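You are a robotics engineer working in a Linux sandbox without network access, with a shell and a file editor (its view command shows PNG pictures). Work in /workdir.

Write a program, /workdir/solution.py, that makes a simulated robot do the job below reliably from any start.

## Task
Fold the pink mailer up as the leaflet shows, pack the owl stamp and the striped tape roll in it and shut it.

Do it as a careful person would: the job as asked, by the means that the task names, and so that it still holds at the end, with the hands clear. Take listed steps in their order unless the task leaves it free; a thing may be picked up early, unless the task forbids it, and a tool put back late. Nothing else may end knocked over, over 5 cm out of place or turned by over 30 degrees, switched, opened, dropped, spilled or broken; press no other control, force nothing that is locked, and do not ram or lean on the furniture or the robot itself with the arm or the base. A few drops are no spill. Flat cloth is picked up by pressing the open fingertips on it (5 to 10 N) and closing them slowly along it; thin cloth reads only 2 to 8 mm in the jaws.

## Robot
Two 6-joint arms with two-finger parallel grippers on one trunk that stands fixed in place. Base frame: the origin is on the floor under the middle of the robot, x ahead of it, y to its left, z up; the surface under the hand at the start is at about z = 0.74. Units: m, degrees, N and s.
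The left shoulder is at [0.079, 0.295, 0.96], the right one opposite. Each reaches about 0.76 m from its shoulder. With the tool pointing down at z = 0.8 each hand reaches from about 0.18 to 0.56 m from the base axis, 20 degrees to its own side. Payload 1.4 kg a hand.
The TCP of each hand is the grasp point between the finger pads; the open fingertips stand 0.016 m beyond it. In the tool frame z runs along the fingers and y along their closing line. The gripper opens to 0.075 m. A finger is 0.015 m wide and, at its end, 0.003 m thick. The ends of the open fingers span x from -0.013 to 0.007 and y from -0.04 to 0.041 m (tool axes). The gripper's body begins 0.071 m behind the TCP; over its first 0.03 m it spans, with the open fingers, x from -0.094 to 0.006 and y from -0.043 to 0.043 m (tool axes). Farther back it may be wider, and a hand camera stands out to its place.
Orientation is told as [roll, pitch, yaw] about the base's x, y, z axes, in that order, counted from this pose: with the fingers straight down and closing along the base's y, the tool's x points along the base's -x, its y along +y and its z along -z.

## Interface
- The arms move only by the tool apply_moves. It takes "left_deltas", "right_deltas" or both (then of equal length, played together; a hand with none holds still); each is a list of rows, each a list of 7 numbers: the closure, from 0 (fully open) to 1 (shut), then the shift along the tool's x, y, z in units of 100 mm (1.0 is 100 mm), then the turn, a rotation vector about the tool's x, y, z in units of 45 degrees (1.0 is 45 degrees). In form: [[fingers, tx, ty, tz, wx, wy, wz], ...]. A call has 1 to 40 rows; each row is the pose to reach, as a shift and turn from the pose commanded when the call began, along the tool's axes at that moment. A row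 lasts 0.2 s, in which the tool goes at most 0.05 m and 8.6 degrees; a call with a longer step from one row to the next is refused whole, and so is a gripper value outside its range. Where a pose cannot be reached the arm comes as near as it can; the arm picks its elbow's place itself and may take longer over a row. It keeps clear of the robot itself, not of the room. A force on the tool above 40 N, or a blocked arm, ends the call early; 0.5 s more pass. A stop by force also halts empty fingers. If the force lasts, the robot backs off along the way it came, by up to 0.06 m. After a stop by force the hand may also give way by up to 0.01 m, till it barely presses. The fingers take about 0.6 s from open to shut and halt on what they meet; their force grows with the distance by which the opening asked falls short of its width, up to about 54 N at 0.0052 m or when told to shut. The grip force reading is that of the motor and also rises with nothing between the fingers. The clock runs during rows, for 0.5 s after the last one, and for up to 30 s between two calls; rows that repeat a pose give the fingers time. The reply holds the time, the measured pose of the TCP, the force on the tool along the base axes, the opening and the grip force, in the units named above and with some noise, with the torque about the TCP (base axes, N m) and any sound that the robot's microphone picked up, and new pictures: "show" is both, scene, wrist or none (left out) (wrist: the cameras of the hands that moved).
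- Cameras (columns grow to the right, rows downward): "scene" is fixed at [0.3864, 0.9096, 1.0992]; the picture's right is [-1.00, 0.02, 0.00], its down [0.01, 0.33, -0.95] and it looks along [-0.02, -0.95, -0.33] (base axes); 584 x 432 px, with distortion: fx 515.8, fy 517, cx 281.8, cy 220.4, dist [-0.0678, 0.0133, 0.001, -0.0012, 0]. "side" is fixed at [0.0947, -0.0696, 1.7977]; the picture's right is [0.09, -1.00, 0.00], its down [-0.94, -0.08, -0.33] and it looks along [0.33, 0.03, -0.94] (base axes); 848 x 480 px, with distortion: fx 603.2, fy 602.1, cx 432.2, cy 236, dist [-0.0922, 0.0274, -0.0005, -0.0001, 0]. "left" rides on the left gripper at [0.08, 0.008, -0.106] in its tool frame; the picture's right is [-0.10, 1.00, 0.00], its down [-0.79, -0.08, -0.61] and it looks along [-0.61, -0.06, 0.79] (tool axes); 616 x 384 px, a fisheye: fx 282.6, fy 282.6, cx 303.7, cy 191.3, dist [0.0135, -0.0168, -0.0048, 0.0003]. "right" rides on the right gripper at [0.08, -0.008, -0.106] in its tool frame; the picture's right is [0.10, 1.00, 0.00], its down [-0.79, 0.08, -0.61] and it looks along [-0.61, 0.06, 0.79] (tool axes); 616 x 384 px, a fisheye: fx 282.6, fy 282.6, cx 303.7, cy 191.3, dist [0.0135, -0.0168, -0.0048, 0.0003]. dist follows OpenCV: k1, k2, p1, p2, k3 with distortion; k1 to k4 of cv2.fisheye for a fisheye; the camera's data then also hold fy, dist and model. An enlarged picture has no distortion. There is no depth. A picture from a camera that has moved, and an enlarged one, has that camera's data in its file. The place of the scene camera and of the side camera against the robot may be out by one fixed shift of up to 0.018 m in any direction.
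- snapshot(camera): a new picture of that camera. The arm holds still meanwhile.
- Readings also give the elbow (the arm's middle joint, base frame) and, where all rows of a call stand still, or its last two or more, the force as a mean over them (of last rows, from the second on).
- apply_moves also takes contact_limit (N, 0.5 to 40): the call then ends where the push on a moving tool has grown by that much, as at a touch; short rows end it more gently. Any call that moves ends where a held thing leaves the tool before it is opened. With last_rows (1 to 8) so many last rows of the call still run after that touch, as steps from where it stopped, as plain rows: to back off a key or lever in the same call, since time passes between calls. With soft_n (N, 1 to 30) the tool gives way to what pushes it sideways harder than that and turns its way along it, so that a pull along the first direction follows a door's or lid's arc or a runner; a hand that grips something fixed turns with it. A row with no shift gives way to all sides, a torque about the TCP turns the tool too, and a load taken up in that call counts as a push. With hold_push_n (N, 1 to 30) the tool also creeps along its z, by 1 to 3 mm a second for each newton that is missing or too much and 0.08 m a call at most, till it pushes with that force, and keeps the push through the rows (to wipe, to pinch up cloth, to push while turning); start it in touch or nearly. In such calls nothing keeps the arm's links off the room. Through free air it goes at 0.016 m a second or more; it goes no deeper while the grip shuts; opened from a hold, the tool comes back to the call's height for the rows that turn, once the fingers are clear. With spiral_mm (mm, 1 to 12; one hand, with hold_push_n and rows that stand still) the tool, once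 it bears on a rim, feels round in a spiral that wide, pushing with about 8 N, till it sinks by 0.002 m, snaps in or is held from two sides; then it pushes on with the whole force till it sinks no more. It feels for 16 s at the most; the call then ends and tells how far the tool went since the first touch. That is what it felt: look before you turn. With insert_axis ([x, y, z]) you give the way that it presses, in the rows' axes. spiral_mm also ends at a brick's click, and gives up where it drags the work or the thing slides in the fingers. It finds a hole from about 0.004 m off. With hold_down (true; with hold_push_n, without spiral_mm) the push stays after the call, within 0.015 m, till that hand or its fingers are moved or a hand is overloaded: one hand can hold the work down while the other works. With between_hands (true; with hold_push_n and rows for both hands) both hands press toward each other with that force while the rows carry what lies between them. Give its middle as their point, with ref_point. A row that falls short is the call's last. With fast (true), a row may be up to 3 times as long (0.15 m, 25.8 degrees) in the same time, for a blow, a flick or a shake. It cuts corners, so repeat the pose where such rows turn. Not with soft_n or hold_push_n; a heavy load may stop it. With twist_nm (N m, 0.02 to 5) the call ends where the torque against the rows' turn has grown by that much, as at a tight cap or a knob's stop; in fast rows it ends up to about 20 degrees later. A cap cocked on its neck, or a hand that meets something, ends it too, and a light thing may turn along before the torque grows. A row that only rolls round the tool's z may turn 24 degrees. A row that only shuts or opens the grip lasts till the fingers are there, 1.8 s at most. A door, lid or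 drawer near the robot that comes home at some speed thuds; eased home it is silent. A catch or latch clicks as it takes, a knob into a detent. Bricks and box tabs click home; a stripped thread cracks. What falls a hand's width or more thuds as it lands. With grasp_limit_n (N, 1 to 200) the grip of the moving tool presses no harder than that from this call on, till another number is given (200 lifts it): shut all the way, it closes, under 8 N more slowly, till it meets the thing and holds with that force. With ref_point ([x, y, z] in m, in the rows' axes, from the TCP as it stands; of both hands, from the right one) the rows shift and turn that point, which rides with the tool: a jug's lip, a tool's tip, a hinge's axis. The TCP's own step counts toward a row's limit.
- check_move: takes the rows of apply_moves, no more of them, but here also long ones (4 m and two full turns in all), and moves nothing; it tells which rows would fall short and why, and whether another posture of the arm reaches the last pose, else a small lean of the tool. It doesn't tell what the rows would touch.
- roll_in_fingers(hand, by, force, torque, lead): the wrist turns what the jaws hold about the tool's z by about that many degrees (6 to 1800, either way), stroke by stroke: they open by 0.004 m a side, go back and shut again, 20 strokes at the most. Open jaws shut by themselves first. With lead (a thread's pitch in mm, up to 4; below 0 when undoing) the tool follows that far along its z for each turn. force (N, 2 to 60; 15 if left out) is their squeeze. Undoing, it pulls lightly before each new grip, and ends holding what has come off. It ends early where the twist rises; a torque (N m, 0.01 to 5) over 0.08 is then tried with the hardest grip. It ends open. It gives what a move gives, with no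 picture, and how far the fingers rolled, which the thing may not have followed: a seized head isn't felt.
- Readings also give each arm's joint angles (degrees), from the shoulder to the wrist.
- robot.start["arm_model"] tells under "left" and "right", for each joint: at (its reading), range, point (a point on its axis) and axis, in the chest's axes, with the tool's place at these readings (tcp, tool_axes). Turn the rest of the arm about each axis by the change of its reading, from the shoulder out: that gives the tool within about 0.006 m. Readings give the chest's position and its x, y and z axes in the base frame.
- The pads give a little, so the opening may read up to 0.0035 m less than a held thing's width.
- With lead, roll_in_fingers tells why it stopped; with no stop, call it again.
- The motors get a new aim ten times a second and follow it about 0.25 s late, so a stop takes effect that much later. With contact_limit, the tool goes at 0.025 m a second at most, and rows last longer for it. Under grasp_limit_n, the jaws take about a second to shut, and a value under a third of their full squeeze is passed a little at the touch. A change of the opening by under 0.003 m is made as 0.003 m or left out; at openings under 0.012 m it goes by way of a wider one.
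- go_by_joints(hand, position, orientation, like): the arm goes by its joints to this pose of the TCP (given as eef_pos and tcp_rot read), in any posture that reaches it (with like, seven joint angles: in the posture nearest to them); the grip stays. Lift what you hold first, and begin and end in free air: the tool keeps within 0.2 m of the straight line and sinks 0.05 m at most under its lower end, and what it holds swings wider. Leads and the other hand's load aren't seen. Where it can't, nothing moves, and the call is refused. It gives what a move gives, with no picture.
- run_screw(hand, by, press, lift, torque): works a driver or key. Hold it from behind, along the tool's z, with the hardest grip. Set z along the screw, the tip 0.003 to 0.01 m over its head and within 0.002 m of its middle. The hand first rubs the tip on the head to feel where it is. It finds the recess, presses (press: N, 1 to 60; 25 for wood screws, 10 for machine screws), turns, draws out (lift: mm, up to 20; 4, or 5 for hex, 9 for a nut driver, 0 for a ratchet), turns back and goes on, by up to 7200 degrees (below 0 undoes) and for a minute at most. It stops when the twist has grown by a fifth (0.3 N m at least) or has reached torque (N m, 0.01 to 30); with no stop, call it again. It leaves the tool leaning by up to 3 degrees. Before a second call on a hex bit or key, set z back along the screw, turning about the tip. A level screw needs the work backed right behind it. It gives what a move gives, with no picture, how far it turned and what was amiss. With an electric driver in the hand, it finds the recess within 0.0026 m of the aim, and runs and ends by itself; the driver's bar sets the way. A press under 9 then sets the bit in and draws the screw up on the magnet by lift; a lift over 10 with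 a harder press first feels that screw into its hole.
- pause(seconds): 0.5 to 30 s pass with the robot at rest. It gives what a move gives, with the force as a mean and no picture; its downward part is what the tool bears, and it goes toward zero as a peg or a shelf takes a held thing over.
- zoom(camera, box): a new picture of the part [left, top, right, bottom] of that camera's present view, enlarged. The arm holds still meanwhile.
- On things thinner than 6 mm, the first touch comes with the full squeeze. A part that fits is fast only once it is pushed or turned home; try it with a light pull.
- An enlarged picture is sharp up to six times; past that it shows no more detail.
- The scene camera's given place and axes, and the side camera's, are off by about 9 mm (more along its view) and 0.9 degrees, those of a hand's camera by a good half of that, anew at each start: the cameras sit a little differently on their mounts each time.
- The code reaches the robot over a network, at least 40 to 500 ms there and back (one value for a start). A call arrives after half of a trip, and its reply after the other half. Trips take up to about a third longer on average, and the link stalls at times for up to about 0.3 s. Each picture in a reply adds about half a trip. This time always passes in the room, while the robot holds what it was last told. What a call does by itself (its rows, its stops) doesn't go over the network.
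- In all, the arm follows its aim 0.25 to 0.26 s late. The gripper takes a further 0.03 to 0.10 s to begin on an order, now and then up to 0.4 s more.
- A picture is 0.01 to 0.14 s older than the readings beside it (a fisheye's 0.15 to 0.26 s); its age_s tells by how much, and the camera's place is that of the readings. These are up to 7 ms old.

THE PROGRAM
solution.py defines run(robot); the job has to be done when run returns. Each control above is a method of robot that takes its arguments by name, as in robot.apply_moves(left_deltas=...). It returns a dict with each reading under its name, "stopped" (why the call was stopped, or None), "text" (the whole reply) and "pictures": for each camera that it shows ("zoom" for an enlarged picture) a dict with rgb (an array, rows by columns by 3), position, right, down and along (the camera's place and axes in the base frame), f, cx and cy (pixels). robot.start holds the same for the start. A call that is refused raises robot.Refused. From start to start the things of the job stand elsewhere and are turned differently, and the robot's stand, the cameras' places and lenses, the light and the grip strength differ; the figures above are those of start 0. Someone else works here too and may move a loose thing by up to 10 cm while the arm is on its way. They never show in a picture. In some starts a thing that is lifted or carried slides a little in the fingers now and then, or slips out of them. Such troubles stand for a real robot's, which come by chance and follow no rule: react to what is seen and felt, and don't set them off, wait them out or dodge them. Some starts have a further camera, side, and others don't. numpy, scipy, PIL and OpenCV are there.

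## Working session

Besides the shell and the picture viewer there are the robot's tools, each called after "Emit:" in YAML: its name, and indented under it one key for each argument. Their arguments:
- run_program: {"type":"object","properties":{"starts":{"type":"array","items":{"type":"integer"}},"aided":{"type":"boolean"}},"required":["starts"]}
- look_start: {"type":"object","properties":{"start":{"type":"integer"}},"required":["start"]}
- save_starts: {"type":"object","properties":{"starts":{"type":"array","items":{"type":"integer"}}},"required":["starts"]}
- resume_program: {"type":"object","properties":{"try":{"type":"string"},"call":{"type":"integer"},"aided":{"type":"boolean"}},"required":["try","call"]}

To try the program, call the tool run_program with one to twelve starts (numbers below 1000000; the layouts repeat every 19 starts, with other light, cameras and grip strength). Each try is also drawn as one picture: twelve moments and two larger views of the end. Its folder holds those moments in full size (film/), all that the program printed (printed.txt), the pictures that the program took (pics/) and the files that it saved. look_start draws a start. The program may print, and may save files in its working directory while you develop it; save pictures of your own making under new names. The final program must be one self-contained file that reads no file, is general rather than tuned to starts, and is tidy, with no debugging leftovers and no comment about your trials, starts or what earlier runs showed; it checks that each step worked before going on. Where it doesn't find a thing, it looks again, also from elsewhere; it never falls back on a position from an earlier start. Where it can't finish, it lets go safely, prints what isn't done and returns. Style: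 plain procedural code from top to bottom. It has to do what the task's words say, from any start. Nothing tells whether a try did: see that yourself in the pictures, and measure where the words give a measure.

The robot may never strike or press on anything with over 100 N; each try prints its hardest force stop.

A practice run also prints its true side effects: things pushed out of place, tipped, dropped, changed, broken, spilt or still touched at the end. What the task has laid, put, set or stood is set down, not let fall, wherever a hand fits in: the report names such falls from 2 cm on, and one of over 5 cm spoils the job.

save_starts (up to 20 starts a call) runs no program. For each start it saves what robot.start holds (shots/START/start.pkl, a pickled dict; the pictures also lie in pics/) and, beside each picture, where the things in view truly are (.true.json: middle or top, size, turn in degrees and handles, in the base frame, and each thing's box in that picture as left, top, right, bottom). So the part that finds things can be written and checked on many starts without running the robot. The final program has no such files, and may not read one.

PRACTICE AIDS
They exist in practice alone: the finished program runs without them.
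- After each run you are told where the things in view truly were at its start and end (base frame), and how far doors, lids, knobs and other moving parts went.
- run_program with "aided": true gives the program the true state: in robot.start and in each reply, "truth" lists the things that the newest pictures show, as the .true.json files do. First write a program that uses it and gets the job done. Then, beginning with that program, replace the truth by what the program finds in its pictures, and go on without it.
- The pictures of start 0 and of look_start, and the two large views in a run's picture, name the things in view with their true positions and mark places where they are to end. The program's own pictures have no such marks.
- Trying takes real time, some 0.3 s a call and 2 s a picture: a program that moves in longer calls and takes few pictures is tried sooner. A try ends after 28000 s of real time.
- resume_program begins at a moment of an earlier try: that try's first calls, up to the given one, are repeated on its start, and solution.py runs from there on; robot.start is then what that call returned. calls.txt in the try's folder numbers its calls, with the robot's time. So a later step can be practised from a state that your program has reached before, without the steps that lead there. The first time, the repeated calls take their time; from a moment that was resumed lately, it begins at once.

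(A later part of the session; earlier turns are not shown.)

```bash
cd /workdir/dev/p; wc *.py; cat ops.py
```

```text
   494   2943  22069 core.py
    84    445   5890 dbg.py
    41    181   2751 dry.py
    16     85   1012 e1.py
     9     38    631 edges.py
    25    142   1461 ev1.py
    38    152   2211 ev2.py
    16     55    833 ev3.py
    32    153   2200 ev4.py
    14     74   1020 ev5.py
    31    129   1772 fake.py
    15     69    929 feas.py
   125    910   7155 find.py
    13     43    735 lib.py
    35    169   1964 m1.py
    75    316   2577 main.py
   103    709   5356 model.py
   513   3705  25609 ops.py
   142    714   5600 pack.py
   161   1046   7625 place.py
    33    300   2722 plans.py
    20    109   1378 rep.py
     6     40    615 rs.py
   168    981   7443 see.py
     4     16    239 sub.py
     9     43    830 t1.py
     6     37    568 t2.py
   148   1191   7866 vis.py
   157   1092   8417 world.py
    35    185   1923 x1.py
    13     55   1458 x2.py
     8     30    656 x3.py
  2589  16157 133515 total


# ---------------------------------------------------------------- folding flaps

CREASE_STIFFNESS = 1.9


def kept(angle):
    """The fold that a crease keeps after it was bent this far."""
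    return 0.575 * max(angle - 9, 0)


def moment(name, angle):
    """What it takes to hold a crease at this angle."""
    if name == 'front wall':
        return 0.22 * ramp(angle - S.angles[name], 0, 12)
    return CREASE_STIFFNESS * PANELS[name].width * np.radians(max(0, angle - max(S.angles[name], kept(angle))))


def side_of(name):
    return SIDE[name.split()[0]]


def flip_ways(name, at, sign, lean):
    hinge, out, _, axis = crease(name, at)
    behind = 0.01 if name in INNER_WALLS else 0.008
    span = PANELS[name].length + behind
    grip = grip_for(span + 0.005)
    R = rot(axis, -np.degrees(CARD / span) - 0.5) @ frame(rot(out, lean) @ -UP, sign * axis)
    finger = -np.sign(R[:, 1] @ out)
    tip = np.array([corner(R, -UP)[0], finger * HALF_OPEN * (1 - grip), 0.016])
    place = hinge - behind * out + HALF * UP
    ways = [way(place + z * UP, R, grip, tip) for z in (0.06, 0.005, -0.003)]
    ways.append(way(place + 0.25 * span * out - 0.002 * UP, R, grip, tip - 0.25 * span * finger * V, -17 * UP))
    tip = tip * [1, 0, 1] + finger * (span / 2 + 0.001) * V
    ways += [way(place - 0.001 * out, rot(axis, a) @ R, grip, tip, -17 * UP) for a in np.linspace(3, 45, 8)]
    return ways + [shifted(ways[-1], 0.04 * (UP - ways[-1].pose[:3, 2]))], abs(lean) * 1e-4


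def flip(names):
    """One finger presses behind a flat flap's crease, the other grips its edge, and the hand tips the flap up."""
    def jobs():
        spots = {name: [0.0775] if name in BACK_EARS else [-0.028, 0.028] if name in INNER_WALLS else [-0.045, 0.045] for name in names}
        return [(options(flip_ways, product([name], spots[name], (1, -1), LEANS), card_but()), None) for name in names]

    o, _ = plan(jobs)
    S.folds = o.choice[:1]
    h, ways = approach(o)
    settle(h, ways[1])
    follow(0.003, rest=1, **{h: ways[2]})
    follow(0.005, rest=1, **{h: ways[3]})
    line('press', h, ways[1].point, h, ways[1].point * [1, -1, 1])  #D
    ways[3].grip += 0.25
    follow(rest=1, limit=11, **{h: ways[3]})
    line('grip', h, ways[4].point)  #D
    length = PANELS[o.choice[0]].length
    for w, gap in zip(ways[4:-1], np.interp(range(8), [0, 4, 7], [S.last[h + '_opening'] - 0.0015, length - 0.004, length - 0.006])):
        w.grip = grip_for(gap)
    follow(0.02, 6.5, limit=20, **{h: ways[4:-1]})
    line('turn', h, ways[4].point)  #D
    R, wide = ways[-2].pose[:3, :3], min(S.last[h + '_opening'] / 2 + 0.004, HALF_OPEN)
    tip = ways[-2].point * [1, 0, 1] + np.sign(ways[-2].point[1]) * wide * V
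    free = way(in_box(h, tip - np.sign(tip[1]) * 0.004 * V), R, grip_for(2 * wide), tip)
    follow(rest=1, limit=200, **{h: pushing(free, -6 * UP)})
    follow(**{h: [shifted(free, z * UP) for z in (0.015, 0.06)]})
    expect(o.choice[0], kept(38), 5)
    check(h, *S.folds)


def sweep_ways(name, at, tilt, lean, roll, end):
    """The shut fingers get under a raised flap, lift its edge with their side and push it over with their tip."""
    hinge, out, up, axis = crease(name, at)
    length, begin = PANELS[name].length, S.angles[name]
    R = frame(-up - np.tan(np.radians(tilt)) * out + np.tan(np.radians(lean)) * axis, -out) @ rot(UP, roll)
    tip = corner(np.eye(3), R.T @ rot(axis, 90 - tilt) @ up)
    shank = unit(np.array([0.0065 if tip[0] > 0.004 else tip[0] * 1.2, tip[1] * 2.2, 0]) - tip)
    rise = R @ shank
    steep = np.degrees(np.arctan2(rise @ up, rise @ out))
    floor = 0.002 + (R @ (tip - corner(R, -up))) @ up
    ways = []
    for a in np.linspace(begin, end, 2 + int((end - begin) / 8)):
        along, normal = rot(axis, a) @ out, rot(axis, a) @ up
        if a < steep:
            deep = np.clip((length * along @ up - floor) / (rise @ up), 0.003, 0.013)
            point, radius, push = tip + shank * deep, length, rot(axis, steep) @ up
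        else:
            point, radius, push = corner(R, normal), length - 0.013, normal
        ways.append(way(hinge + radius * along - HALF * normal, R, 1., point, moment(name, a) / radius * push / (push @ normal)))
    ways = [shifted(ways[0], 0.02 * out + 0.035 * up), shifted(ways[0], 0.015 * out + 0.002 * up), *ways]
    return ways if steep < 70 else None, steep * 2e-4 + abs(lean) * 1e-4


def sweep_job(name):
    if name == 'front wall':
        spots, end, holds = (-0.045, -0.025, 0.025, 0.045), 134, [(u * U + 0.032 * V, U) for u in (-0.04, 0, 0.04)]
    else:
        spots, end, holds = [0.0775], 165, [(-side_of(name) * u * U + 0.083 * V, across) for u in (0.01, 0.03, 0.05) for across in (U, V)]
    swept = [card_points(carried(name), **{name: a}) for a in (70, 100, 130, 150, 165)]
    return (options(sweep_ways, product([name], spots, (25, 35, 45), range(-30, 31, 15), range(-90, 91, 30), [end]), card_but(carried(name)), most=200),
            options(press_ways, [(*spot, 0.6, sign, lean, 17) for spot, sign, lean in product(holds, (1, -1), range(-30, 31, 10))], card_but((), *swept)))


def sweep(names):
    """Folds a raised flap far over, so that it springs back to upright, while the other hand holds the blank down."""
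    o, helper = plan(lambda: [sweep_job(name) for name in names])
    name, at, end = o.choice[0], o.choice[1], o.choice[-1]
    S.folds = carried(name)
    hold(helper)
    h, ways = approach(o)
    hinge, out, up, axis = crease(name, at)
    settle(h, ways[1], 0.0015)
    track(h, ways[2:])
    if name == 'front wall':
        # Its ears meet the blank now, so the wall takes a firm push and some time.
        last = ways[-1]
        follow(0.002, **{h: [way(hinge + rot(axis, a) @ (apply(last.pose, last.point) - hinge), last.pose[:3, :3], 1., last.point,
                                 min(12, 5 + a) * unit(-up - 0.35 * out)) for a in range(5, 26, 5)]})
        line('hard', h, last.point, helper.hand, TIP)  #D
        note(S.robot.pause(seconds=30))
        line('waited', h, last.point)  #D
        for ear in FRONT_EARS:
            expect(ear, -22, 10)
    S.trim[h] *= 0
    back = [pushing(w, w.force * t) for w, t in zip(ways[::-1], np.linspace(1, 0, 1 + int((end - kept(end) + 12) / 8)))]
    follow(0.008, **{h: back + [shifted(back[-1], 0.015 * out + 0.01 * up), shifted(back[-1], 0.03 * out + 0.06 * up)]})
    expect(name, 89, 6)
    let_go(helper.hand)
    check(h, *S.folds)


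def curl_ways(name, at, radius, sign, lean):
    """One open finger takes a flap round its upright crease; then both pinch it against the panel that it hangs on."""
    hinge, out, up, axis = crease(name, at)
    rising = axis * np.sign(axis @ UP)
    c, s = cs(lean)
    R = frame(-c * rising - s * out, sign * (c * out - s * rising))
    finger, ways = np.sign(R[:, 1] @ up), []
    ahead = R.T @ -out * 0.018 * np.tan(np.radians(max(0, 41 - lean))) * (sign > 0)
    for a in [*np.arange(S.angles[name], 150, 12), 158]:
        along, normal = rot(axis, a) @ out, rot(axis, a) @ up
        place = hinge + radius * along - HALF * normal
        grip = grip_for(radius + 0.018 if a < 100 else (place - hinge) @ up + HALF + 0.003 * ramp(a, 140, 100))
        push = moment(name, a) / radius * normal
        ways.append(way(place, R, grip, corner(R, normal, grip, finger) + ahead * ramp(a, 0, 25), push if a < 100 else (push @ out) * out))
    ways.append(way(hinge - radius * out + 0.003 * up, R, 1., corner(R, -out) * [1, 0, 1] + ahead))
    behind = shifted(ways[0], (0.018 * cs(min(S.angles[name], 0))[1] - 0.011) * up)
    return [shifted(behind, -0.03 * R[:, 2] - 0.015 * up), shifted(behind, -0.015 * R[:, 2] - 0.005 * up), behind, *ways], 0.3 * np.linalg.norm(ahead)


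def curl_job(name):
    at, radius, held, spots, force, most = ((-0.0856, 0.033, 'front wall', (0.022, 0.04), 12, 80.5) if name in FRONT_EARS
                                            else (0.1745, 0.038, 'tuck flap', (0, 0.02, 0.04), 2, 180))
    swept = [card_points([name], **{name: a}) for a in (45, 90, 135, 172)]
    touched = [name, PANELS[name].parent, held]
    holds = product([held], [-side_of(name) * u for u in spots], (1, -1), range(-60, 61, 15), [force], [most])
    return (options(curl_ways, product([name], [at], [radius], (1, -1), range(0, 91, 15)), card_but(touched), np.concatenate([card_points(touched), *swept])),
            options(clamp_ways, holds, card_but([held], *swept), card_points([held])))


def curl(names):
    """Folds a flap on an upright panel right over while the other hand steadies the panel."""
    o, helper = plan(lambda: [curl_job(name) for name in names])
    name, held = o.choice[0], helper.choice[0]
    S.folds, set_before = [held, name], S.angles[held]
    hold(helper)
    expect(held, min(set_before, helper.choice[-1]), 3)
    check(helper.hand)
    h, ways = approach(o)
    follow(0.01, **{h: ways[1]})
    settle(h, ways[2], 0.002)
    track(h, ways[3:-1])
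    follow(0.005, rest=3, **{h: ways[-1]})
    line('pinched', h, ways[-1].point, helper.hand, TIP)  #D
    S.trim[h] *= 0
    back = [pushing(w, NO_FORCE) for w in ways[3:-1][:-8:-1]]
    follow(0.008, **{h: back + [shifted(back[-1], -0.07 * back[-1].pose[:3, 2])]})
    let_go(helper.hand)
    expect(name, 93, 6)
    expect(held, min(set_before, helper.choice[-1] + 7.5), 2)
    check(h, name)


# ---------------------------------------------------------------- back wall and sides

SQUARE = 88


def raise_ways(ear, at, sign, lean, fold, end):
    """The hand takes a back ear and turns the back wall up by it, bearing down on the base."""
    hinge, out, up, axis = crease(ear, at)
    along, free, back = rot(axis, fold) @ out, rot(axis, S.angles[ear]) @ out, np.cross(up, U)
    c, s = cs(lean)
    R = frame(-c * along - s * back, sign * back)
    ways = [way(hinge + r * free, R, 0.5) for r in (0.07, 0.056)] + [way(hinge + 0.024 * along, R, grip) for grip in (0.5, 1.)]
    hinge, out, up, axis = crease('back wall', side_of(ear) * 0.065)
    for a in np.linspace(S.angles['back wall'], end, 10)[1:]:
        pose, lever = swung(ways[3], hinge, axis, a - S.angles['back wall']).pose, np.interp(a, [50, 87], [0.06, 0.0264])
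        place = hinge - lever * V
        ways.append(way(place, pose[:3, :3], 1., apply(np.linalg.inv(pose), place), -moment('back wall', a) / lever * UP))
    return ways, max(1.5 * (fold - 88), 4 * (88 - fold)) * 1e-4 + max(0, 87 - end) * 1e-3


def raisings(ear, spots, ends):
    moving = carried('back wall')
    return options(raise_ways, product([ear], spots, (-1, 1), range(12, 61, 8), (100, 88, 76), ends), card_but(moving), moved=card_points(set(moving) - {ear}))


def raise_wall(o):
    """Turns the back wall up and notes the way back down to where it will stay."""
    begin, end = S.angles['back wall'], o.choice[-1]
    h, ways = approach(o)
    settle(h, ways[1], 0.002)
    follow(0.005, rest=1, **{h: ways[2:4]})
    line('clamped', h, TIP)  #D
    S.holding[h] = [pushing(w, w.force * ramp(a, kept(end), end)) for w, a in zip(ways[:2:-1], np.linspace(end, begin, 10)) if a > kept(end) - 4]
    follow(0.008, 3, rest=1, **{h: ways[4:]})
    line('raised %s' % np.round(apply(ways[-1].pose, TIP) * 1000), h, TIP)  #D
    return h, ways[-1]


def hold_wall_up(o):
    """Raises the back wall till it is seen to stand square, for else it or its ears are in the way of the sides."""
    (h, w), (hinge, _, _, axis) = raise_wall(o), crease('back wall')
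    expect('back wall', SQUARE, 3)
    expect(o.choice[0], o.choice[4], 4)
    for _ in range(3):
        check(h, 'back wall')
        if -3.5 < S.angles['back wall'] - SQUARE < 3:
            return
        w = swung(w, hinge, axis, np.clip(SQUARE - S.angles['back wall'], -4, 5))
        follow(0.004, 2, rest=1, **{h: w})
    raise Trouble('the back wall does not stand up')


def free_ear(h):
    S.holding[h] = None
    draw_back(h, 0.5, 0.032, 0.03)


def crease_back_wall(_):
    """Stands the back wall up and lets it spring back half way."""
    o, _ = plan(lambda: [(raisings(ear, [0.076], (87, 72)), None) for ear in BACK_EARS])
    S.folds = ['back wall', o.choice[0]]
    h, _ = raise_wall(o)
    note(S.robot.pause(seconds=30))
    line('waited', h, TIP)  #D
    let_go(h)
    line('down', h, TIP)  #D
    free_ear(h)
    expect('back wall', kept(o.choice[-1]), 5)
    expect(o.choice[0], S.angles[o.choice[0]], 5)
    check(h, *S.folds)


def side_panels(side):
    return [side + k for k in (' outer wall', ' wall top', ' inner wall')]


# Stages of rolling a side: steps, the three folds, the finger's place on the inner wall, its push on that and inward,
# the hand's tilt and the other finger's distance from the outer wall.
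# The finger slides to the inner wall's root only with the flap let back, or friction would fold the wrong crease.
LIFT = [(2, 2, 9, 36, 0.047, 1.5, 0, 45, -0.03),
        (5, 48, 10, 36, 0.047, 1.2, 0, 24, -0.03),
        (4, 86, 9, 38, 0.047, 1.6, 0, 22, -0.03),
        (2, 64, 5, 28, 0.04, 0.7, 0, 22, -0.03),
        (2, 62, 3, 23, 0.014, 0.9, 0, 22, 0),
        (2, 88, 3, 21, 0.01, 1.8, 0, 22, 0.014),
        (2, 92, 15, 36, 0.015, 6.5, 1, 22, 0.012),
        (2, 91, 45, 38, 0.016, 7, 2, 22, 0.012),
        (1, 91, 60, 38, 0.016, 7.5, 3, 22, 0.0035)]
STAND_AGAIN = [(4, 73, 76, 36, 0.022, 2.5, 0.7, 30, 0.05),
               (4, 90, 76, 34, 0.02, 4, 2, 24, 0.003)]
TURN_IN = [(3, 91, 100, 38, 0.016, 8, 2.5, 15, 0.003),
           (1, 90, 82, 33, 0.022, 3, 1.5, 12, 0.003),
           (3, 90, 76, 31, 0.05, 1.5, 1.2, 5, 0.003),
           (2, 90, 88, 34, 0.052, 2.5, 0.7, 2, 0.002),
           (3, 90, 96, 61, 0.054, 2.8, 0.3, -6, 0.002),
           (2, 90, 79, 89, 0.054, 0, 0, -3, 0.002),
           (2, 90, 70, 110, 0.054, 0, 0, 0, 0.002)]
AFTER_CREASING, SCRAPE = 14, 5
DOUBLE_WALL = (0.0098, 0.0094)


def roll_stages(now):
    """The stages from a side's present folds on; one that was rolled before and sprang open is stood up by the outer finger."""
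    if now[1] + now[2] < 45:
        stages, table = [np.array([*now, 0.047, 0, 0, 45, -0.03])], LIFT
    else:
        stages, table = [np.array([*(now if sum(now) < 185 else STAND_AGAIN[0][1:4]), 0.022, 0, 0, 30, 0.075])], STAND_AGAIN
    for steps, *stage in table + TURN_IN:
        stage[0] = max(stage[0], min(now[0], 62))
        stages += list(np.linspace(stages[-1], stage, steps + 1)[1:])
    return stages


def side_ways(side, at, lean, steepest):
    """One finger lifts a side flap and takes it over the ears; the other comes down outside, and both pinch the double wall."""
    names, (outer, _, inner) = side_panels(side), [PANELS[k] for k in side_panels(side)]
    out, axis = outer.out, outer.axis
    upright, ways, away = frame(rot(U, lean) @ -UP, -V), [], []
    finger = -np.sign(upright[:, 1] @ out)
    for *folds, radius, force, inward, tilt, spare in roll_stages([S.angles[k] for k in names]):
        M, total = np.linalg.multi_dot([folded(k, a) for k, a in zip(names, folds)]), sum(folds)
        R, normal = rot(axis, -min(tilt, steepest)) @ upright, M[:3, 2]
        edge, shank = apply(M, inner.hinge + at * V + inner.length * out - HALF * UP), unit([0, 0.2 * finger, -1])
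        if R @ shank @ normal > 0 and total < 90:
            floor = 0.002 + R @ (corner(R, normal) - corner(R, -UP)) @ UP
            place, along = edge, shank * np.clip((edge[2] - floor) / (R @ shank)[2], 0.003, inner.length - radius)
        else:
            place, along = edge - (inner.length - radius) * M[:3, :3] @ out, 0
        grip = grip_for((outer.hinge - place) @ out / abs(R[:, 1] @ out) + spare)
        push = force * (normal if total < 180 else normal * UP) - inward * out
        ways.append(way(place, R, grip, corner(R, normal, grip, finger) + along, push))
        away.append(out if total < 90 else -normal)
    ways[-1].grip = grip_for(DOUBLE_WALL[0])
    ways.append(pushing(ways[-1], -9 * UP))
    return [shifted(ways[0], 0.02 * away[0] + 0.035 * UP), shifted(ways[0], 0.018 * away[0] + 0.002 * UP), *ways], lean * 5e-5


def side_job(side):
    """Till a side locks the back wall, the other hand holds that up by its far ear; then it holds the box by a wall."""
    far, inside = OTHER[side], [side + ' front ear', side + ' back ear']
    choices = [(side, at, lean, steepest) for at, lean in ((0.005, 35), (0, 30), (-0.006, 25), (-0.012, 20)) for steepest in (30, 45)]
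    workers = options(side_ways, choices, card_but(side_panels(side) + inside, **{'back wall': SQUARE}))
    if far not in S.locked:
        return workers, raisings(far + ' back ear', (0.086, 0.093), [SQUARE])
    front = product(['front wall'], [SIDE[far] * u for u in (0.02, 0.045)], (1, -1), range(-60, 61, 15), [10], [SQUARE])
    flank = product([far + ' outer wall'], (-0.02, 0, 0.02), (1, -1), range(-60, 61, 15), [10])
    return workers, (options(clamp_ways, front, card_but(['front wall']), card_points(['front wall']))
                     + options(clamp_ways, flank, card_but(side_panels(far) + [far + ' front ear', far + ' back ear'])))


def roll_side(sides):
    """Rolls a side over the ears till its tab clicks into the slot."""
    o, helper = plan(lambda: [side_job(side) for side in sides])
    side, first = o.choice[0], not S.locked
    S.folds, S.clicks = ['back wall', side + ' outer wall'], 0
    if first:
        hold_wall_up(helper)
    else:
        hold(helper)
        check(helper.hand)
    try:
        roll(o)
    finally:
        if S.clicks:
            S.locked.append(side)
            S.folds = []
            for name, angle in zip(side_panels(side) + ['front wall', 'back wall'], (90, 88, 92, SQUARE, SQUARE)):
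                expect(name, angle, 1.5)
            if first:
                S.holding[helper.hand] = [standing(helper.hand)]
    (free_ear if first else let_go)(helper.hand)
    check(helper.hand)


def roll(o):
    side = o.choice[0]
    h, ways = approach(o)
    settle(h, ways[1], 0.0015)
    inject('lift', lambda: track(h, ways[2:11], 0.004))  #D
    track(h, ways[2:-AFTER_CREASING], 0.004, 3.5)
    S.trim[h] *= 0
    inject('creased', lambda: track(h, ways[-AFTER_CREASING:-AFTER_CREASING + 4], 0.004))  #D
    track(h, ways[-AFTER_CREASING:-SCRAPE], 0.004)
    S.trim[h] *= 0.3
    for w in ways[-SCRAPE:-1]:
        follow(0.004, 3, rest=1, **{h: w})
        line('scrape %s g%.1f' % (np.round(apply(w.pose, w.point) * 1000), S.last[h + '_grasp_force']), h, w.point)  #D
    for name, angle in zip(side_panels(side) + [side + ' front ear', side + ' back ear'], (90, 81, 99, 90, 90)):
        expect(name, angle, 1.5)
    seat_tab(h, ways[-1].pose[:3, :3])
    check(h, *[side + ' outer wall'] * (not S.clicks))
    if not S.clicks and S.angles[side + ' outer wall'] < 75:
        raise Trouble('the side has sprung open')
    for name, angle in zip(side_panels(side), (90, 88, 92)):
        expect(name, angle, 1)
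    for _ in range(3):
        press_top(side, h)
        if S.clicks:
            return
    raise Trouble('the tab has not clicked')


def seat_tab(h, R):
    """The fingers slide down the loosely pinched double wall till its tab clicks into the slot."""
    S.trim[h] *= 0
    flat, low = in_box(h) * [1, 1, 0], corner(R, -UP)
    for i, gap in enumerate(DOUBLE_WALL):
        if S.clicks:
            break
        if i or in_box(h, low)[2] < 0.014:
            top = way(flat + 0.028 * UP, R, grip_for(0.016))
            follow(0.006, **{h: [way(in_box(h), R, top.grip), top]})
            follow(rest=2, **{h: way(flat + 0.028 * UP, R, grip_for(gap))})
        begin = in_box(h)[2]
        for force in (4, 7, 10, 13):
            follow(0.004, rest=1, **{h: way(flat + (begin - 0.007) * UP, R, grip_for(gap), force=-force * UP)})
            line('slide %.1f %d g%.1f' % (gap * 1000, force, S.last[h + '_grasp_force']), h, TIP)  #D
            if in_box(h)[2] < begin - 0.007:
                break
        follow(0.01, **{h: way(in_box(h), R, grip_for(gap), force=-2 * UP)})
    free = way(in_box(h), R, grip_for(0.024))
    follow(0.01, **{h: [free, free, shifted(free, 0.075 * UP)]})


def press_top(side, h):
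    """Presses the top of a double wall, which sends the tab right home."""
    spots = [SIDE[side] * 0.083 * U + v * V + 0.064 * UP for v in (-0.025, -0.01, 0.005)]
    presses = options(press_ways, product(spots, [V, U], [0.75, 1.], (1, -1), range(-30, 31, 10), [15]), card_but(side_panels(side)), hands=[h])
    found = [o for o in rated(presses, S.box) if (o.choice[1] is V) == (o.choice[2] < 1) and arm_room(o.balls, balls_now(OTHER[h])) > 0.008]
    if found:
        hold(found[0])
        let_go(h)


# ---------------------------------------------------------------- the lid

def bend_ways(at, sign, lean, turn):
    """The hand takes the tuck flap and turns it over, bearing down on the lid and holding it back."""
    hinge, out, up, axis = crease('tuck flap', at)
    begin = S.angles['tuck flap']
    along, normal = rot(axis, begin) @ out, rot(axis, begin) @ up
    R = rot(normal, lean) @ frame(-along, sign * axis)
    ways = [way(hinge + 0.036 * along - z * R[:, 2], R, grip) for z, grip in ((0.055, 0.55), (0.038, 0.55), (0, 0.55), (0, 1.))]
    fold, rest = apply(np.linalg.inv(ways[3].pose), hinge), kept(turn) + 4
    for a, load in [(a, ramp(a, begin, begin + 20)) for a in np.linspace(begin, turn, 10)] + [(a, ramp(a, rest, turn)) for a in np.linspace(turn, rest, 5)[1:]]:
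        ways.append(way(hinge + 0.006 * load * up, rot(axis, a - begin) @ R, 1., fold, -(2 + 3 * load) * out - 1.2 * load * up))
    free = way(apply(ways[-1].pose, TIP), ways[-1].pose[:3, :3], 0.55)
    return ways + [free, free, shifted(free, -0.05 * free.pose[:3, 2])], (104 - turn) * 4e-4 + abs(lean) * 2e-5


def bend_tuck():
    choices = list(product((-0.05, -0.03, 0, 0.03, 0.05), (1, -1), range(-90, 91, 15), (104, 96, 88)))
    choices = [c for c in choices if abs(c[2]) < 70 or abs(c[0]) > 0.04]
    o, _ = plan(lambda: [(options(bend_ways, choices, card_but(['tuck flap']), most=300, least=0.006), None)])
    S.folds = ['lid']
    h, ways = approach(o)
    settle(h, ways[1], 0.002)
    follow(0.005, rest=1, **{h: ways[2:4]})
    line('clamped', h, TIP)  #D
    follow(0.004, 3, **{h: ways[4:14]})
    line('turned', h, ways[13].point)  #D
    note(S.robot.pause(seconds=30))
    line('waited', h, ways[13].point)  #D
    follow(0.006, 4, **{h: ways[14:]})
    expect('tuck flap', kept(o.choice[-1]), 6)
    expect('lid', S.angles['lid'] + 1, 3)
    loosen(0.01, 2)
    check(h, *S.folds)


def on_lid(lid, tuck, name, v):
    """A point on the outside of the lid or of the tuck flap, with the lid this far over from upright."""
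    M = folded('back wall', S.angles['back wall']) @ folded('lid', lid + 90 - S.angles['back wall'])
    return apply(M if name == 'lid' else M @ folded(name, tuck), v * V)


# Stages of shutting: the lid's lean, the tuck flap's fold and the push down.
SHUT = [(7, 62, 1), (11, 78, 1.5), (15, 94, 2.5), (16, 106, 3), (17, 117, 3.5), (19, 128, 4), (28, 128, 4), (37, 128, 4.5), (46, 127, 4.5),
        (54, 124, 5), (61, 119, 5), (68, 114, 5.5), (75, 107, 5.5)]
LID_TOP = 0.066


def close_ways(at, sign, lean, reach):
    """One fingertip presses the tuck flap down; the other meets the lid, and both pinch them into a roof and lead it in."""
    upright, ways = frame(rot(V, lean) @ -UP, sign * U), []
    rear = np.sign(upright[:, 1] @ V)
    lid, tuck = S.angles['lid'] + S.angles['back wall'] - 90, S.angles['tuck flap']

    def tips(place, tilt, gap, down, finger):
        return way(place + at * U, rot(U, tilt) @ upright, grip_for(gap), [corner(upright, -UP)[0], finger * gap / 2, 0.016], -down * UP)

    for a, t, down in [(lid, tuck, 0)] + [(max(a, lid + 3), max(t, tuck + 8) if a < 20 else t, down) for a, t, down in SHUT]:
        front = np.maximum(on_lid(a, t, 'tuck flap', 0.2495), [-1, -0.045, 0.069])
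        span = on_lid(a, t, 'lid', 0.2135 - reach) - front
        tilt, gap = np.degrees(np.arctan2(span @ UP, span @ V)), np.linalg.norm(span) + 0.012 * ramp(t, 105, 80)
        ways.append(tips(front, max(tilt, -14), min(0.075, gap), down, -rear))
    for a, share in ((77, 0.8), (82, 0.4), (87, 0.1), (90, 0)):
        ways.append(tips(on_lid(a, 0, 'lid', 0.2135 - reach), tilt * share, gap + 0.012, 6, rear))
    return [shifted(ways[0], 0.035 * UP), shifted(ways[0], 0.008 * UP), *ways], abs(lean) * 1e-4


def close_lid():
    o, _ = plan(lambda: [(options(close_ways, product((-0.015, 0, 0.015), (1, -1), range(-30, 31, 15), [0.045]), card_but(carried('lid') + ['front wall'])), None)])
    h, ways = approach(o)
    settle(h, ways[1], 0.002)
    track(h, ways[2:], 0.004)
    S.trim[h] *= 0
    follow(rest=2, **{h: pushing(ways[-1], -10 * UP)})
    line('pressed', h, ways[-1].point)  #D
    follow(0.01, **{h: [pushing(ways[-1], NO_FORCE), shifted(ways[-1], 0.06 * UP)]})
    return h, False


def press_lid():
    """Presses the lid near its tuck flap; tells with which hand, and whether it was felt to lie level with the walls."""
    spot = on_lid(S.angles['lid'] + S.angles['back wall'] - 90, 0, 'lid', 0.198) * [1, 1, 0] + (LID_TOP - CARD) * UP
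    o, _ = plan(lambda: [(options(press_ways, product([spot], [U], [0.5], (1, -1), LEANS, [13]), card_but(carried('lid'))), None)])
    hold(o)
    level = in_box(o.hand, o.ways[1].point)[2] < LID_TOP + 0.001
    let_go(o.hand)
    return o.hand, level


def shut_lid():
    S.folds = ['lid'] + WINGS * int(S.angles['lid'] < 30)
    h, level = press_lid() if S.angles['lid'] > 78 else close_lid()
    expect('lid', 90, 3)
    expect('tuck flap', 89, 2)
    loosen(0.01, 2)
    check(h, 'lid')
    S.shut = level and S.angles['lid'] > 78
```

```bash
cd /workdir; cat dev/p/core.py; cat dev/tr.sh dev/sd.sh dev/lg.sh
```

```text
import re
from contextlib import suppress
from copy import deepcopy
from itertools import product
from types import SimpleNamespace

import cv2
import numpy as np
from scipy.spatial import cKDTree
from scipy.spatial.distance import cdist
from scipy.spatial.transform import Rotation as Rot

HANDS = ('left', 'right')
OTHER = {'left': 'right', 'right': 'left'}
SIDE = {'left': -1, 'right': 1}
TABLE = 0.74
U, V, UP = np.eye(3)
NO_FORCE, NOTHING = np.zeros(3), np.zeros((0, 3))
S = SimpleNamespace(carrying=None, clicks=0, places={}, packed={}, locked=[], folds=(), tried=[], adrift=set(), shut=False)


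class Trouble(Exception):
    """A step did not go as planned."""


# ---------------------------------------------------------------- geometry

def unit(v):
    return np.asarray(v, float) / np.linalg.norm(v)


def cs(deg):
    return np.cos(np.radians(deg)), np.sin(np.radians(deg))


def rotv(v):
    return cv2.Rodrigues(np.asarray(v, float))[0]


def rot(axis, deg):
    return rotv(unit(axis) * np.radians(deg))


def logr(R):
    return Rot.from_matrix(R).as_rotvec()


def T(p, R):
    M = np.eye(4)
    M[:3, :3], M[:3, 3] = R, p
    return M


def apply(M, P):
    return np.asarray(P) @ M[:3, :3].T + M[:3, 3]


def frame(z, x):
    """Tool axes with the fingers along z and the tool's x as near to x as can be."""
    z = unit(z)
    x = unit(x - z * (np.asarray(x) @ z))
    return np.c_[x, np.cross(z, x), z]


def blend(A, B, t):
    return T(A[:3, 3] * (1 - t) + B[:3, 3] * t, A[:3, :3] @ rotv(logr(A[:3, :3].T @ B[:3, :3]) * t))


def apart(A, B):
    return np.linalg.norm(A[:3, 3] - B[:3, 3]), np.degrees(np.linalg.norm(logr(A[:3, :3].T @ B[:3, :3])))


# ---------------------------------------------------------------- the arms

JOINTS = [0, 1, 3, 4, 5, 6]
STIFFNESS = np.array([80, 80, 80, 10, 10, 10.])
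HALF_OPEN = 0.0375
MOST_LAG = 0.088
TIP = np.array([0.001, 0, 0.016])
PARKED = {'left': np.array([-25, -20, 90, 70, 80, -50.]), 'right': np.array([5, -20, 90, 70, 110, -40.])}


def chain(axes, points, tool, q):
    """Tool poses, joint axes and joint points for rows of joint angles."""
    q = np.radians(np.atleast_2d(q))
    R, p = np.tile(np.eye(3), (len(q), 1, 1)), np.zeros((len(q), 3))
    ax, pt = [], []
    for i in range(6):
        ax.append(R @ axes[i])
        pt.append(R @ points[i] + p)
        R = R @ Rot.from_rotvec(q[:, i:i + 1] * axes[i]).as_matrix()
        p = pt[-1] - R @ points[i]
    M = np.tile(np.eye(4), (len(q), 1, 1))
    M[:, :3, :3], M[:, :3, 3] = R, p
    return M @ tool, np.stack(ax, 1), np.stack(pt, 1)


def read_arms(start):
    """Both arm models, turned to all joints at zero."""
    S.arm = {}
    for h in HANDS:
        m, chest = start['arm_model'][h], np.array(start['chest position'])
        axes = np.array([unit(m['axis'][j]) for j in JOINTS])
        tool = T(m['tcp'] + chest, Rot.from_matrix(np.array(m['tool_axes']).T).as_matrix())
        M, ax, pt = chain(axes, np.array(m['point'])[JOINTS] + chest, tool, -np.array(m['at'])[JOINTS])
        S.arm[h] = SimpleNamespace(axes=ax[0], points=pt[0], tool=M[0], range=np.array(m['range'])[JOINTS])


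def fk(h, q):
    a = S.arm[h]
    return chain(a.axes, a.points, a.tool, q)


def ik(h, G):
    """Elbow-up joint angles for a stack of tool poses; out of reach, the elbow comes out overstretched."""
    a, s = S.arm[h], SIDE[h]
    P = a.points
    wrist = np.array([P[5, 0], P[0, 1], P[5, 2]])
    D = np.reshape(G, (-1, 4, 4)) @ np.linalg.inv(a.tool)
    W = D[:, :3, :3] @ wrist + D[:, :3, 3] - P[0]
    yaw = np.arctan2(W[:, 1], W[:, 0])
    M = Rot.from_rotvec(-yaw[:, None] * UP).as_matrix() @ D[:, :3, :3]
    pitch = np.arctan2(s * M[:, 0, 1], s * M[:, 2, 1])
    roll = np.arctan2(s * M[:, 1, 0], -s * M[:, 1, 2])
    upper, fore, link = [(b - c)[2] + 1j * (b - c)[0] for b, c in ((P[2], P[1]), (P[3], P[2]), (wrist, P[3]))]
    end = W[:, 2] + 1j * np.hypot(W[:, 0], W[:, 1]) - (P[1] - P[0]) @ [1j, 0, 1] - link * np.exp(1j * pitch)
    cosine = (abs(end) ** 2 - abs(upper) ** 2 - abs(fore) ** 2) / (2 * abs(upper) * abs(fore))
    elbow = np.arccos(np.clip(cosine, -1, 1)) - np.angle(fore / upper) - 2 * np.maximum(cosine - 1, 0)
    shoulder = np.angle(end / (upper + fore * np.exp(1j * elbow)))
    bend = np.angle(np.exp(1j * (pitch - shoulder - elbow)))
    return np.degrees(np.c_[s * yaw, shoulder, elbow, bend, np.arccos(np.clip(M[:, 1, 1], -1, 1)), roll])


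def joints(h, reply=None):
    return np.array((reply or S.last)[h + '_joint angles'])[JOINTS]


def reading(h, reply=None):
    r = reply or S.last
    return T(r[h + '_eef_pos'], Rot.from_euler('xyz', r[h + '_tcp_rot'], degrees=True).as_matrix() * [-1, 1, -1])


def true_pose(h, reply=None):
    """The tool's pose with the joint offsets that the cameras have found."""
    q = joints(h, reply)
    M = fk(h, [q, q + S.offset[h]])[0]
    return reading(h, reply) @ np.linalg.inv(M[0]) @ M[1]


def in_box(h, point=TIP):
    """Where a point of the tool is, in the mailer's frame."""
    return apply(np.linalg.inv(S.box) @ true_pose(h), point)


def way(place, R, grip, point=TIP, force=NO_FORCE):
    """A waypoint in the mailer's frame: the tool's point at that place, pushing with that force."""
    return SimpleNamespace(pose=T(place - R @ point, R), grip=grip, point=np.asarray(point), force=np.asarray(force, float))


def pushing(w, force):
    return SimpleNamespace(**{**vars(w), 'force': np.asarray(force, float)})


def shifted(w, by):
    return way(apply(w.pose, w.point) + by, w.pose[:3, :3], w.grip, w.point)


def swung(w, hinge, axis, angle):
    """A waypoint turned round a line; its force stays."""
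    R = rot(axis, angle)
    return SimpleNamespace(**{**vars(w), 'pose': T(hinge - R @ hinge, R) @ w.pose})


def grip_for(gap):
    return float(np.clip(1 - gap / (2 * HALF_OPEN), 0, 1))


def corner(R, toward, grip=1., finger=None):
    """The corner of the fingertips that leads in a direction."""
    y = HALF_OPEN * (1 - grip)
    ys = (-y - 0.0025, y + 0.0025) if finger is None else (finger * y, finger * (y + 0.0025))
    C = np.array(list(product((-0.0046, 0.0065), ys, [0.016])))
    lead = C @ R.T @ toward
    weight = np.exp((lead - lead.max()) / 0.0004)
    return weight @ C / weight.sum()


def stacked(ways):
    return SimpleNamespace(poses=np.array([w.pose for w in ways]), points=np.array([apply(w.pose, w.point) for w in ways]),
                           forces=np.array([w.force for w in ways]), grips=np.array([w.grip for w in ways]))


def aims(h, rows, box):
    """Joint angles at stacked waypoints, and the angles to command so that the soft joints give the forces there."""
    q = ik(h, box @ rows.poses)
    _, ax, pt = fk(h, q)
    torques = np.einsum('nji,ni->nj', np.cross(ax, apply(box, rows.points)[:, None] - pt), rows.forces @ box[:3, :3].T)
    return q, q - S.offset[h] + np.degrees(torques / STIFFNESS)


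# ---------------------------------------------------------------- room to move

FINGER_BALLS = np.array([(1, 1.5, 12, 4), (4, 4, -10, 5), (-16, 3, 0, 4), (-27, 5, -18, 6), (0, 8, -32, 9), (-48, 8, -34, 9),
                         (-70, 10, -46, 10), (-85, 11, -56, 10), (-4, 11, -56, 11), (-44, 11, -56, 11)]) / 1000
BODY_BALLS = np.array([(x, y, -83, 14) for x in (-8, -44, -80) for y in (-30, 0, 30)]
                      + [(-44, 0, -115, 29), (10, 0, -120, 10), (40, 0, -120, 10), (80, 0, -115, 20)]) / 1000
BALL_RADII = np.r_[np.tile(FINGER_BALLS[:, 3], 2), BODY_BALLS[:, 3], 0.045, 0.04, 0.04, 0.038, [0.033] * 4, 0.045, 0.05, [0.042] * 4]
EVERY_BALL = np.arange(len(BALL_RADII))
PAST_TIPS, BODY, ARM = np.delete(EVERY_BALL[:33], [0, 1, 2, 10, 11, 12]), EVERY_BALL[20:33], EVERY_BALL[33:]
BEAM = np.array([[-0.1, -0.42, 0.8], [0.16, 0.42, 0.86]])
SELF_GAP = 0.009
RIGHTMOST = -0.46
ROOMY = 0.02


def hand_balls(M, grip):
    """Centres of the spheres that stand for fingers, gripper and camera."""
    gap = HALF_OPEN * (1 - np.broadcast_to(grip, len(M)))[:, None, None] * V
    fingers = FINGER_BALLS[:, :3] + gap
    local = np.concatenate([fingers, fingers * [1, -1, 1], np.tile(BODY_BALLS[:, :3], (len(M), 1, 1))], 1)
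    return local @ M[:, :3, :3].transpose(0, 2, 1) + M[:, None, :3, 3]


def balls(h, q, grip):
    """The hand's spheres and those of wrist, forearm and upper arm."""
    M, ax, pt = fk(h, q)
    arm = [pt[:, j] + k * ax[:, j] for j, k in ((4, -0.026), (4, 0.02), (3, -0.02), (3, 0.02))]
    forearm = pt[:, 2] - pt[:, 3]
    arm += [pt[:, 3] + t * (0.94 * forearm + 0.23 * np.cross(ax[:, 2], forearm)) for t in np.linspace(0.2, 0.95, 5)]
    arm += [pt[:, 2] + t * (pt[:, 1] - pt[:, 2]) for t in np.linspace(0, 0.8, 5)]
    return np.concatenate([hand_balls(M, grip), np.stack(arm, 1)], 1)


def balls_now(h):
    return balls(h, np.array([joints(h) + S.offset[h], ik(h, S.command[h])[0]]), S.grip[h])


def joint_room(h, q):
    """Distance from the joints' ends, at 2 mm a degree, row by row."""
    lo, hi = S.arm[h].range.T
    return 0.002 * np.minimum(q - lo - [0, 0, 20, 0, 8, 0], hi - q - [0, 0, 0, 0, 8, 0]).min(-1)


def beam_room(B):
    out = np.maximum(BEAM[0] - B, B - BEAM[1])
    return (np.linalg.norm(np.maximum(out, 0), axis=-1) + np.minimum(out.max(-1), 0) - BALL_RADII).min(-1)


def wall_room(B):
    return (B[..., 1] - RIGHTMOST - BALL_RADII).min(-1)


def gaps(B, tree, which, floor=-np.inf):
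    """Distance of some of the spheres from a cloud of points and from a floor, row by row."""
    B = B[:, which]
    return (np.minimum(B[..., 2] - floor, tree.query(B, distance_upper_bound=0.1)[0]) - BALL_RADII[which]).min(-1)


def arm_room(A, B):
    """Distance between any of some poses of one arm and any of the other's."""
    return (cdist(A.reshape(-1, 3), B.reshape(-1, 3)) - np.tile(BALL_RADII, len(A))[:, None] - np.tile(BALL_RADII, len(B))).min()


def options(make, choices, card=NOTHING, handled=NOTHING, moved=NOTHING, hands=HANDS, most=150, least=0):
    """The ways of doing a step, in the mailer's frame, in which the hand clears the card.

    Only the fingers may touch what is handled; what is moved goes with the hand from the fourth waypoint on."""
    found, trees = [], [cKDTree(points) for points in (card, handled, moved)]
    for choice in choices:
        ways, cost = make(*choice)
        if ways:
            rows = stacked(ways)
            B = hand_balls(rows.poses, rows.grips)
            room = min(gaps(B, trees[0], PAST_TIPS, 0).min() + 0.006, gaps(B, trees[1], BODY).min(), gaps(B[:4], trees[2], PAST_TIPS).min() + 0.006)
            if room > least:
                found.append(SimpleNamespace(ways=ways, cost=cost + max(0, 0.014 - room), make=make, choice=choice))
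    found = sorted(found, key=lambda o: o.cost)[:most]
    return [SimpleNamespace(options=found, hands=hands, rows=stacked([w for o in found for w in o.ways]), card=cKDTree(np.r_[card, handled]),
                            owner=np.repeat(np.arange(len(found)), [len(o.ways) for o in found]))] if found else []


def label(h, o):
    return h, *filter(np.isscalar, o.choice)


def merit(room, cost):
    return min(room, ROOMY) + 0.15 * min(room, 0.05) - cost


def rated(groups, box, hands=HANDS):
    """The options that the arms can carry out with the mailer at this place, best first."""
    found = []
    for group, h in [(group, h) for group in groups for h in group.hands if h in hands]:
        rows, room = group.rows, np.full(len(group.options), np.inf)
        q, told = aims(h, rows, box)
        on_table = np.where(rows.forces[:, 2] < -5, apply(box, rows.points)[:, 0] - S.edge, 1)
        np.minimum.at(room, group.owner, np.min([joint_room(h, q - S.offset[h]), joint_room(h, told), on_table], 0))
        i = np.flatnonzero(room[group.owner] > 0)
        if not len(i):
            continue
        B, C = balls(h, q[i], rows.grips[i]), balls(h, told[i], rows.grips[i])
        lag = np.linalg.norm((fk(h, told[i] + S.offset[h])[0] - box @ rows.poses[i])[:, :3, 3], axis=1)
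        np.minimum.at(room, group.owner[i], np.min([
            beam_room(B), beam_room(C) - SELF_GAP, wall_room(B), 2 * (MOST_LAG - lag),
            gaps(B, S.things, EVERY_BALL) + 0.004, gaps(apply(np.linalg.inv(box), B), group.card, ARM, 0) + 0.006], 0))
        for k in np.flatnonzero(room > 0):
            own, o = group.owner[i] == k, group.options[k]
            cost = o.cost + 0.003 * S.tried.count(label(h, o))
            found.append(SimpleNamespace(**{**vars(o), 'cost': cost}, hand=h, room=room[k], balls=B[own], told=C[own]))
    return sorted(found, key=lambda o: -merit(o.room, o.cost))


def best(box, jobs):
    """The best way to do one of some jobs, each a pair of options for a working and (or None) a helping hand; None if there is none."""
    found, top, parked = None, -np.inf, {h: balls(h, PARKED[h], 0.) for h in HANDS}
    for workers, helpers in jobs:
        workers = rated(workers, box)[:40]
        helpers = helpers if helpers is None else rated(helpers, box, {OTHER[a.hand] for a in workers})
        for a in workers:
            idle = SimpleNamespace(room=1, cost=0, balls=parked[OTHER[a.hand]], told=parked[OTHER[a.hand]])
            for b in [idle] if helpers is None else [b for b in helpers if b.hand != a.hand][:30]:
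                room, cost = min(a.room, b.room), a.cost + b.cost
                if merit(room, cost) > top:
                    room = min(room, arm_room(a.balls[::2], b.balls[-1:]), arm_room(a.told[::-2], b.told[-1:]) - 0.005)
                if room > 0 and merit(room, cost) > top:
                    top = merit(room, cost)
                    found = SimpleNamespace(worker=a, helper=b, room=room, cost=cost, merit=top)
    return found


# ---------------------------------------------------------------- moving

def note(reply):
    if 'left_eef_pos' in reply:
        S.last = reply
    S.clicks += 'click' in reply['text']
    return reply


def play(poses, grips, **settings):
    """Sends commanded poses row by row; raises Trouble where the robot does not get through."""
    done, short, count = 0, 0, len(next(iter(poses.values())))
    while done < count:
        rows, part = {}, slice(done, done + 40)
        for h in poses:
            steps = np.linalg.inv(S.command[h]) @ np.array(poses[h][part])
            rows[h + '_deltas'] = np.c_[grips[h][part], steps[:, :3, 3] * 10, np.degrees(logr(steps[:, :3, :3])) / 45].tolist()
        reply = note(S.robot.apply_moves(**rows, **settings))
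        cut = re.search(r'(?:stopped in|as the arm can:) rows? (\d+)', reply['text'])
        done = min(count, done + (int(cut[1]) if cut else 40))
        for h in poses:
            S.command[h], S.grip[h] = poses[h][done - 1], grips[h][done - 1]
        if cut or reply['stopped']:
            S.adrift = set(HANDS)
        short += sum(map(float, re.findall(r'short by ([\d.]+) m', reply['text'])))
        if short > 0.015:
            raise Trouble('a pose is out of reach')
        if reply['stopped']:
            wanted, S.command = S.command, {h: reading(h) for h in HANDS}
            if S.carrying or 'left the tool' not in reply['stopped']:
                raise Trouble('a move was cut short: %s' % reply['stopped'])
            steps = np.linspace(0, 1, 5)[1:]
            play({h: [blend(S.command[h], wanted[h], t) for t in steps] for h in HANDS}, {h: [S.grip[h]] * len(steps) for h in HANDS})


def pin(h):
    """A call that is cut short leaves the commanded pose known only roughly; this sets it outright, in free air."""
    if h in S.adrift:
        angles = Rot.from_matrix(S.command[h][:3, :3] * [-1, 1, -1]).as_euler('xyz', degrees=True)
        with suppress(S.robot.Refused):
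            note(S.robot.go_by_joints(hand=h, position=S.command[h][:3, 3].tolist(), orientation=angles.tolist(), like=list(S.last[h + '_joint angles'])))
            S.adrift.remove(h)


def follow(step=0.02, turn=6., rest=0, limit=None, **ways):
    """Moves one or both hands through waypoints, together; step and turn are the most per row."""
    ways = {h: w if isinstance(w, list) else [w] for h, w in ways.items()}
    goals, poses, grips = {}, {}, {}
    for h, W in ways.items():
        q, told = aims(h, stacked(W), S.box)
        goals[h] = S.box @ np.array([w.pose for w in W]) @ np.linalg.inv(fk(h, q)[0]) @ fk(h, told + S.trim[h])[0]
        poses[h], grips[h] = [S.command[h]], [S.grip[h]]
    for k in range(max(map(len, ways.values()))):
        ends = {h: min(k, len(ways[h]) - 1) for h in ways}
        n = max(1, int(np.ceil(np.divide([apart(poses[h][-1], goals[h][ends[h]]) for h in ways], [step, turn]).max())))
        for h, j in ends.items():
            begin = poses[h][-1]
            poses[h] += [blend(begin, goals[h][j], (i + 1) / n) for i in range(n)]
            grips[h] += list(np.linspace(grips[h][-1], ways[h][j].grip, n + 1)[1:])
    play({h: p[1:] + p[-1:] * rest for h, p in poses.items()}, {h: g[1:] + g[-1:] * rest for h, g in grips.items()},
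         **({} if limit is None else {'grasp_limit_n': limit}))


def retrim(h, w, gain=1., most=3.):
    """Takes what the joints fall short of a waypoint into the next commands; gives the miss of its point."""
    short = aims(h, stacked([w]), S.box)[0][0] - ik(h, true_pose(h))[0]
    S.trim[h] = np.clip(S.trim[h] + gain * short, -most, most)
    return np.linalg.norm(in_box(h, w.point) - apply(w.pose, w.point))


def settle(h, w, within=0.001):
    """Brings a hand to a waypoint in free air, against the joints' friction."""
    for _ in range(4):
        follow(rest=1, **{h: w})
        if np.linalg.norm(in_box(h, w.point) - apply(w.pose, w.point)) < within:
            return
        retrim(h, w)


def track(h, ways, step=0.005, sticks=np.inf):
    """Follows waypoints one by one, making up for what the hand falls short of each; only in height where it pushes so hard that it sticks."""
    for w in ways:
        follow(step, 4, **{h: w})
        line('t %s' % np.round(apply(w.pose, w.point) * 1000), h, w.point)  #D
        aside = (in_box(h, w.point) - apply(w.pose, w.point)) * [1, 1, 0] * (np.linalg.norm(w.force) > sticks)
        if retrim(h, shifted(w, aside), 0.7, np.array([2.5, 2.5, 2.5, 7, 7, 7])) > 0.02:
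            raise Trouble('the %s hand is held up' % h)


def standing(h, grip=None):
    """The waypoint at which a hand stands."""
    here = np.linalg.inv(S.box) @ true_pose(h)
    return way(apply(here, TIP), here[:3, :3], S.grip[h] if grip is None else grip)


def draw_back(h, grip, back, up):
    """A hand stops pushing, opens where it stands and leaves backward and upward, as far as the robot's body lets it."""
    S.trim[h] = np.zeros(6)
    free = standing(h, grip)
    for share in (1, 0.7, 0.4, 0):
        out = [shifted(free, -back * share * t * free.pose[:3, 2] + up * z * UP) for t, z in ((0.7, 0.2), (1, 1))]
        q = aims(h, stacked(out), S.box)[1]
        if min(joint_room(h, q).min(), beam_room(balls(h, q, grip)).min() - SELF_GAP) > 0.003:
            break
    follow(0.005, **{h: standing(h)})
    follow(0.008, limit=None if S.carrying == h else 200, **{h: [free, free, free, *out]})


def joint_line(h, a, b):
    return np.linspace(a, b, 2 + int(max(np.abs(a - b).max() / 4, *np.divide(apart(*fk(h, [a, b])[0]), [0.015, 5]))))[1:]


def free_route(h, begin, end, grips):
    """The shortest roomy way between two postures; it may be tight only near its ends, and only if they are."""
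    card, other = cKDTree(apply(S.box, card_points(PANELS))), balls_now(OTHER[h])
    load = 0.035 * (S.carrying == h)

    def rooms(q):
        found = []
        for grip in grips:
            B = balls(h, q + S.offset[h], grip)
            things = [np.minimum(gaps(B, tree, EVERY_BALL, TABLE), tree.query(B[:, [0, 10]].mean(1))[0] - load) for tree in (card, S.things)]
            beam = np.minimum(beam_room(B), beam_room(balls(h, q, grip)) - SELF_GAP)
            found.append(np.c_[things[0], things[1], beam, wall_room(B), [arm_room(b[None], other) for b in B]])
        return np.min(found, 0), B[:, 0]

    (first, last), tips = rooms(np.array([begin, end]))

    def roomy(q, gain):
        room, tip = rooms(q)
        near = [at - 0.003 + gain * np.linalg.norm(tip - there, axis=1)[:, None] for at, there in zip((first, last), tips)]
        return (room >= np.minimum([0.03] + [ROOMY] * 4, np.minimum(*near))).all()

    dice, (lo, hi), centre = np.random.default_rng(0), S.arm[h].range.T, (begin + end) / 2
    middle = np.clip(centre + dice.normal(size=(400, 6)) * [20, 25, 20, 20, 20, 20] * dice.uniform(0.1, 1.2, (400, 1)), lo + 12, hi - 12)
    routes = [[begin, m, end] for m in [centre, *middle]]
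    routes += [r for r in ([begin, begin + m - centre, end + m - centre, end] for m in middle) if joint_room(h, np.array(r[1:3])).min() > 0.01]
    routes.sort(key=lambda r: np.linalg.norm(np.diff(r, axis=0) * [2, 2, 2, 1, 1, 0.5], axis=1).sum())
    for gain, route in product((0.3, 0.15, 0), routes):
        if roomy(np.array(route[1:-1]), gain):
            path = np.concatenate([joint_line(h, a, b) for a, b in zip(route, route[1:])])
            if roomy(path, gain):
                return path
    raise Trouble('no free way for the %s hand' % h)


def travel(h, goal, grip=None):
    """Takes a hand through free air to a waypoint, or to joint angles with a grip."""
    pin(h)
    S.trim[h] = np.zeros(6)
    end, grip = (aims(h, stacked([goal]), S.box)[1][0], goal.grip) if grip is None else (goal, grip)
    poses, M = [S.command[h]], fk(h, free_route(h, ik(h, S.command[h])[0], end, {grip, S.grip[h]}))[0]
    for here, ahead in zip(M, [*M[1:], None]):
        while (np.divide(apart(poses[-1], here), [0.045, 8.]) > 1).any():
            poses.append(blend(poses[-1], here, 0.9 / np.divide(apart(poses[-1], here), [0.045, 8.]).max()))
        if ahead is None or (np.divide(apart(poses[-1], ahead), [0.04, 8.]) > 1).any():
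            poses.append(here)
    poses = poses[1:] + poses[-1:]
    play({h: poses}, {h: [grip] * len(poses)})


def park(h):
    if apart(S.command[h], fk(h, PARKED[h])[0][0])[0] > 0.01:
        travel(h, PARKED[h], S.grip[h] if S.carrying == h else 0.)
#!/bin/bash
# tr.sh RUN [nth trouble] [lines]: the lines before a trouble
f=/workdir/runs/$1/log.txt; n=$(grep -n "^Trying" $f | sed -n "${2:-1}p" | cut -d: -f1); head -$n $f | grep -v "MSG.*left the tool" | tail -${3:-14} | sed -E 's/ +/ /g; s/ t[0-9]+ / /; s/ box [0-9-]+,[0-9-]+,[0-9-]+,0//; s/ o0.0 g[0-9]+//' | cut -c1-${W:-140}
#!/bin/bash
# first side attempt of a run: sd.sh RUN [t]
f=/workdir/runs/$1/log.txt; a=$(grep "MARK fold the front ears" $f | tail -1 | cut -d' ' -f1); b=$(awk -v a=$a '$1>a && ($2=="TROUBLE" || $2=="=="){print $1; exit}' $f)
./lg.sh $1 $a $b $2 | awk '/go .*raise_ways/{p=1} p' | sed -E 's/ box [0-9-]+,[0-9-]+,[0-9-]+,0//'
#!/bin/bash
# lg.sh RUN from to [t]  : log lines between calls; t = keep track lines
awk -v a=$2 -v b=$3 -v t=$4 '{ if ($1 ~ /^[0-9]+$/) c=$1; if (c>=a && c<=b && $1!="item" && $1!="places" && (t!="" || $2!="t")) print }' /workdir/runs/$1/log.txt | grep -v "MSG.*left the tool" | sed -E 's/ +/ /g; s/ t[0-9]+ / /' | cut -c1-${W:-170}
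```

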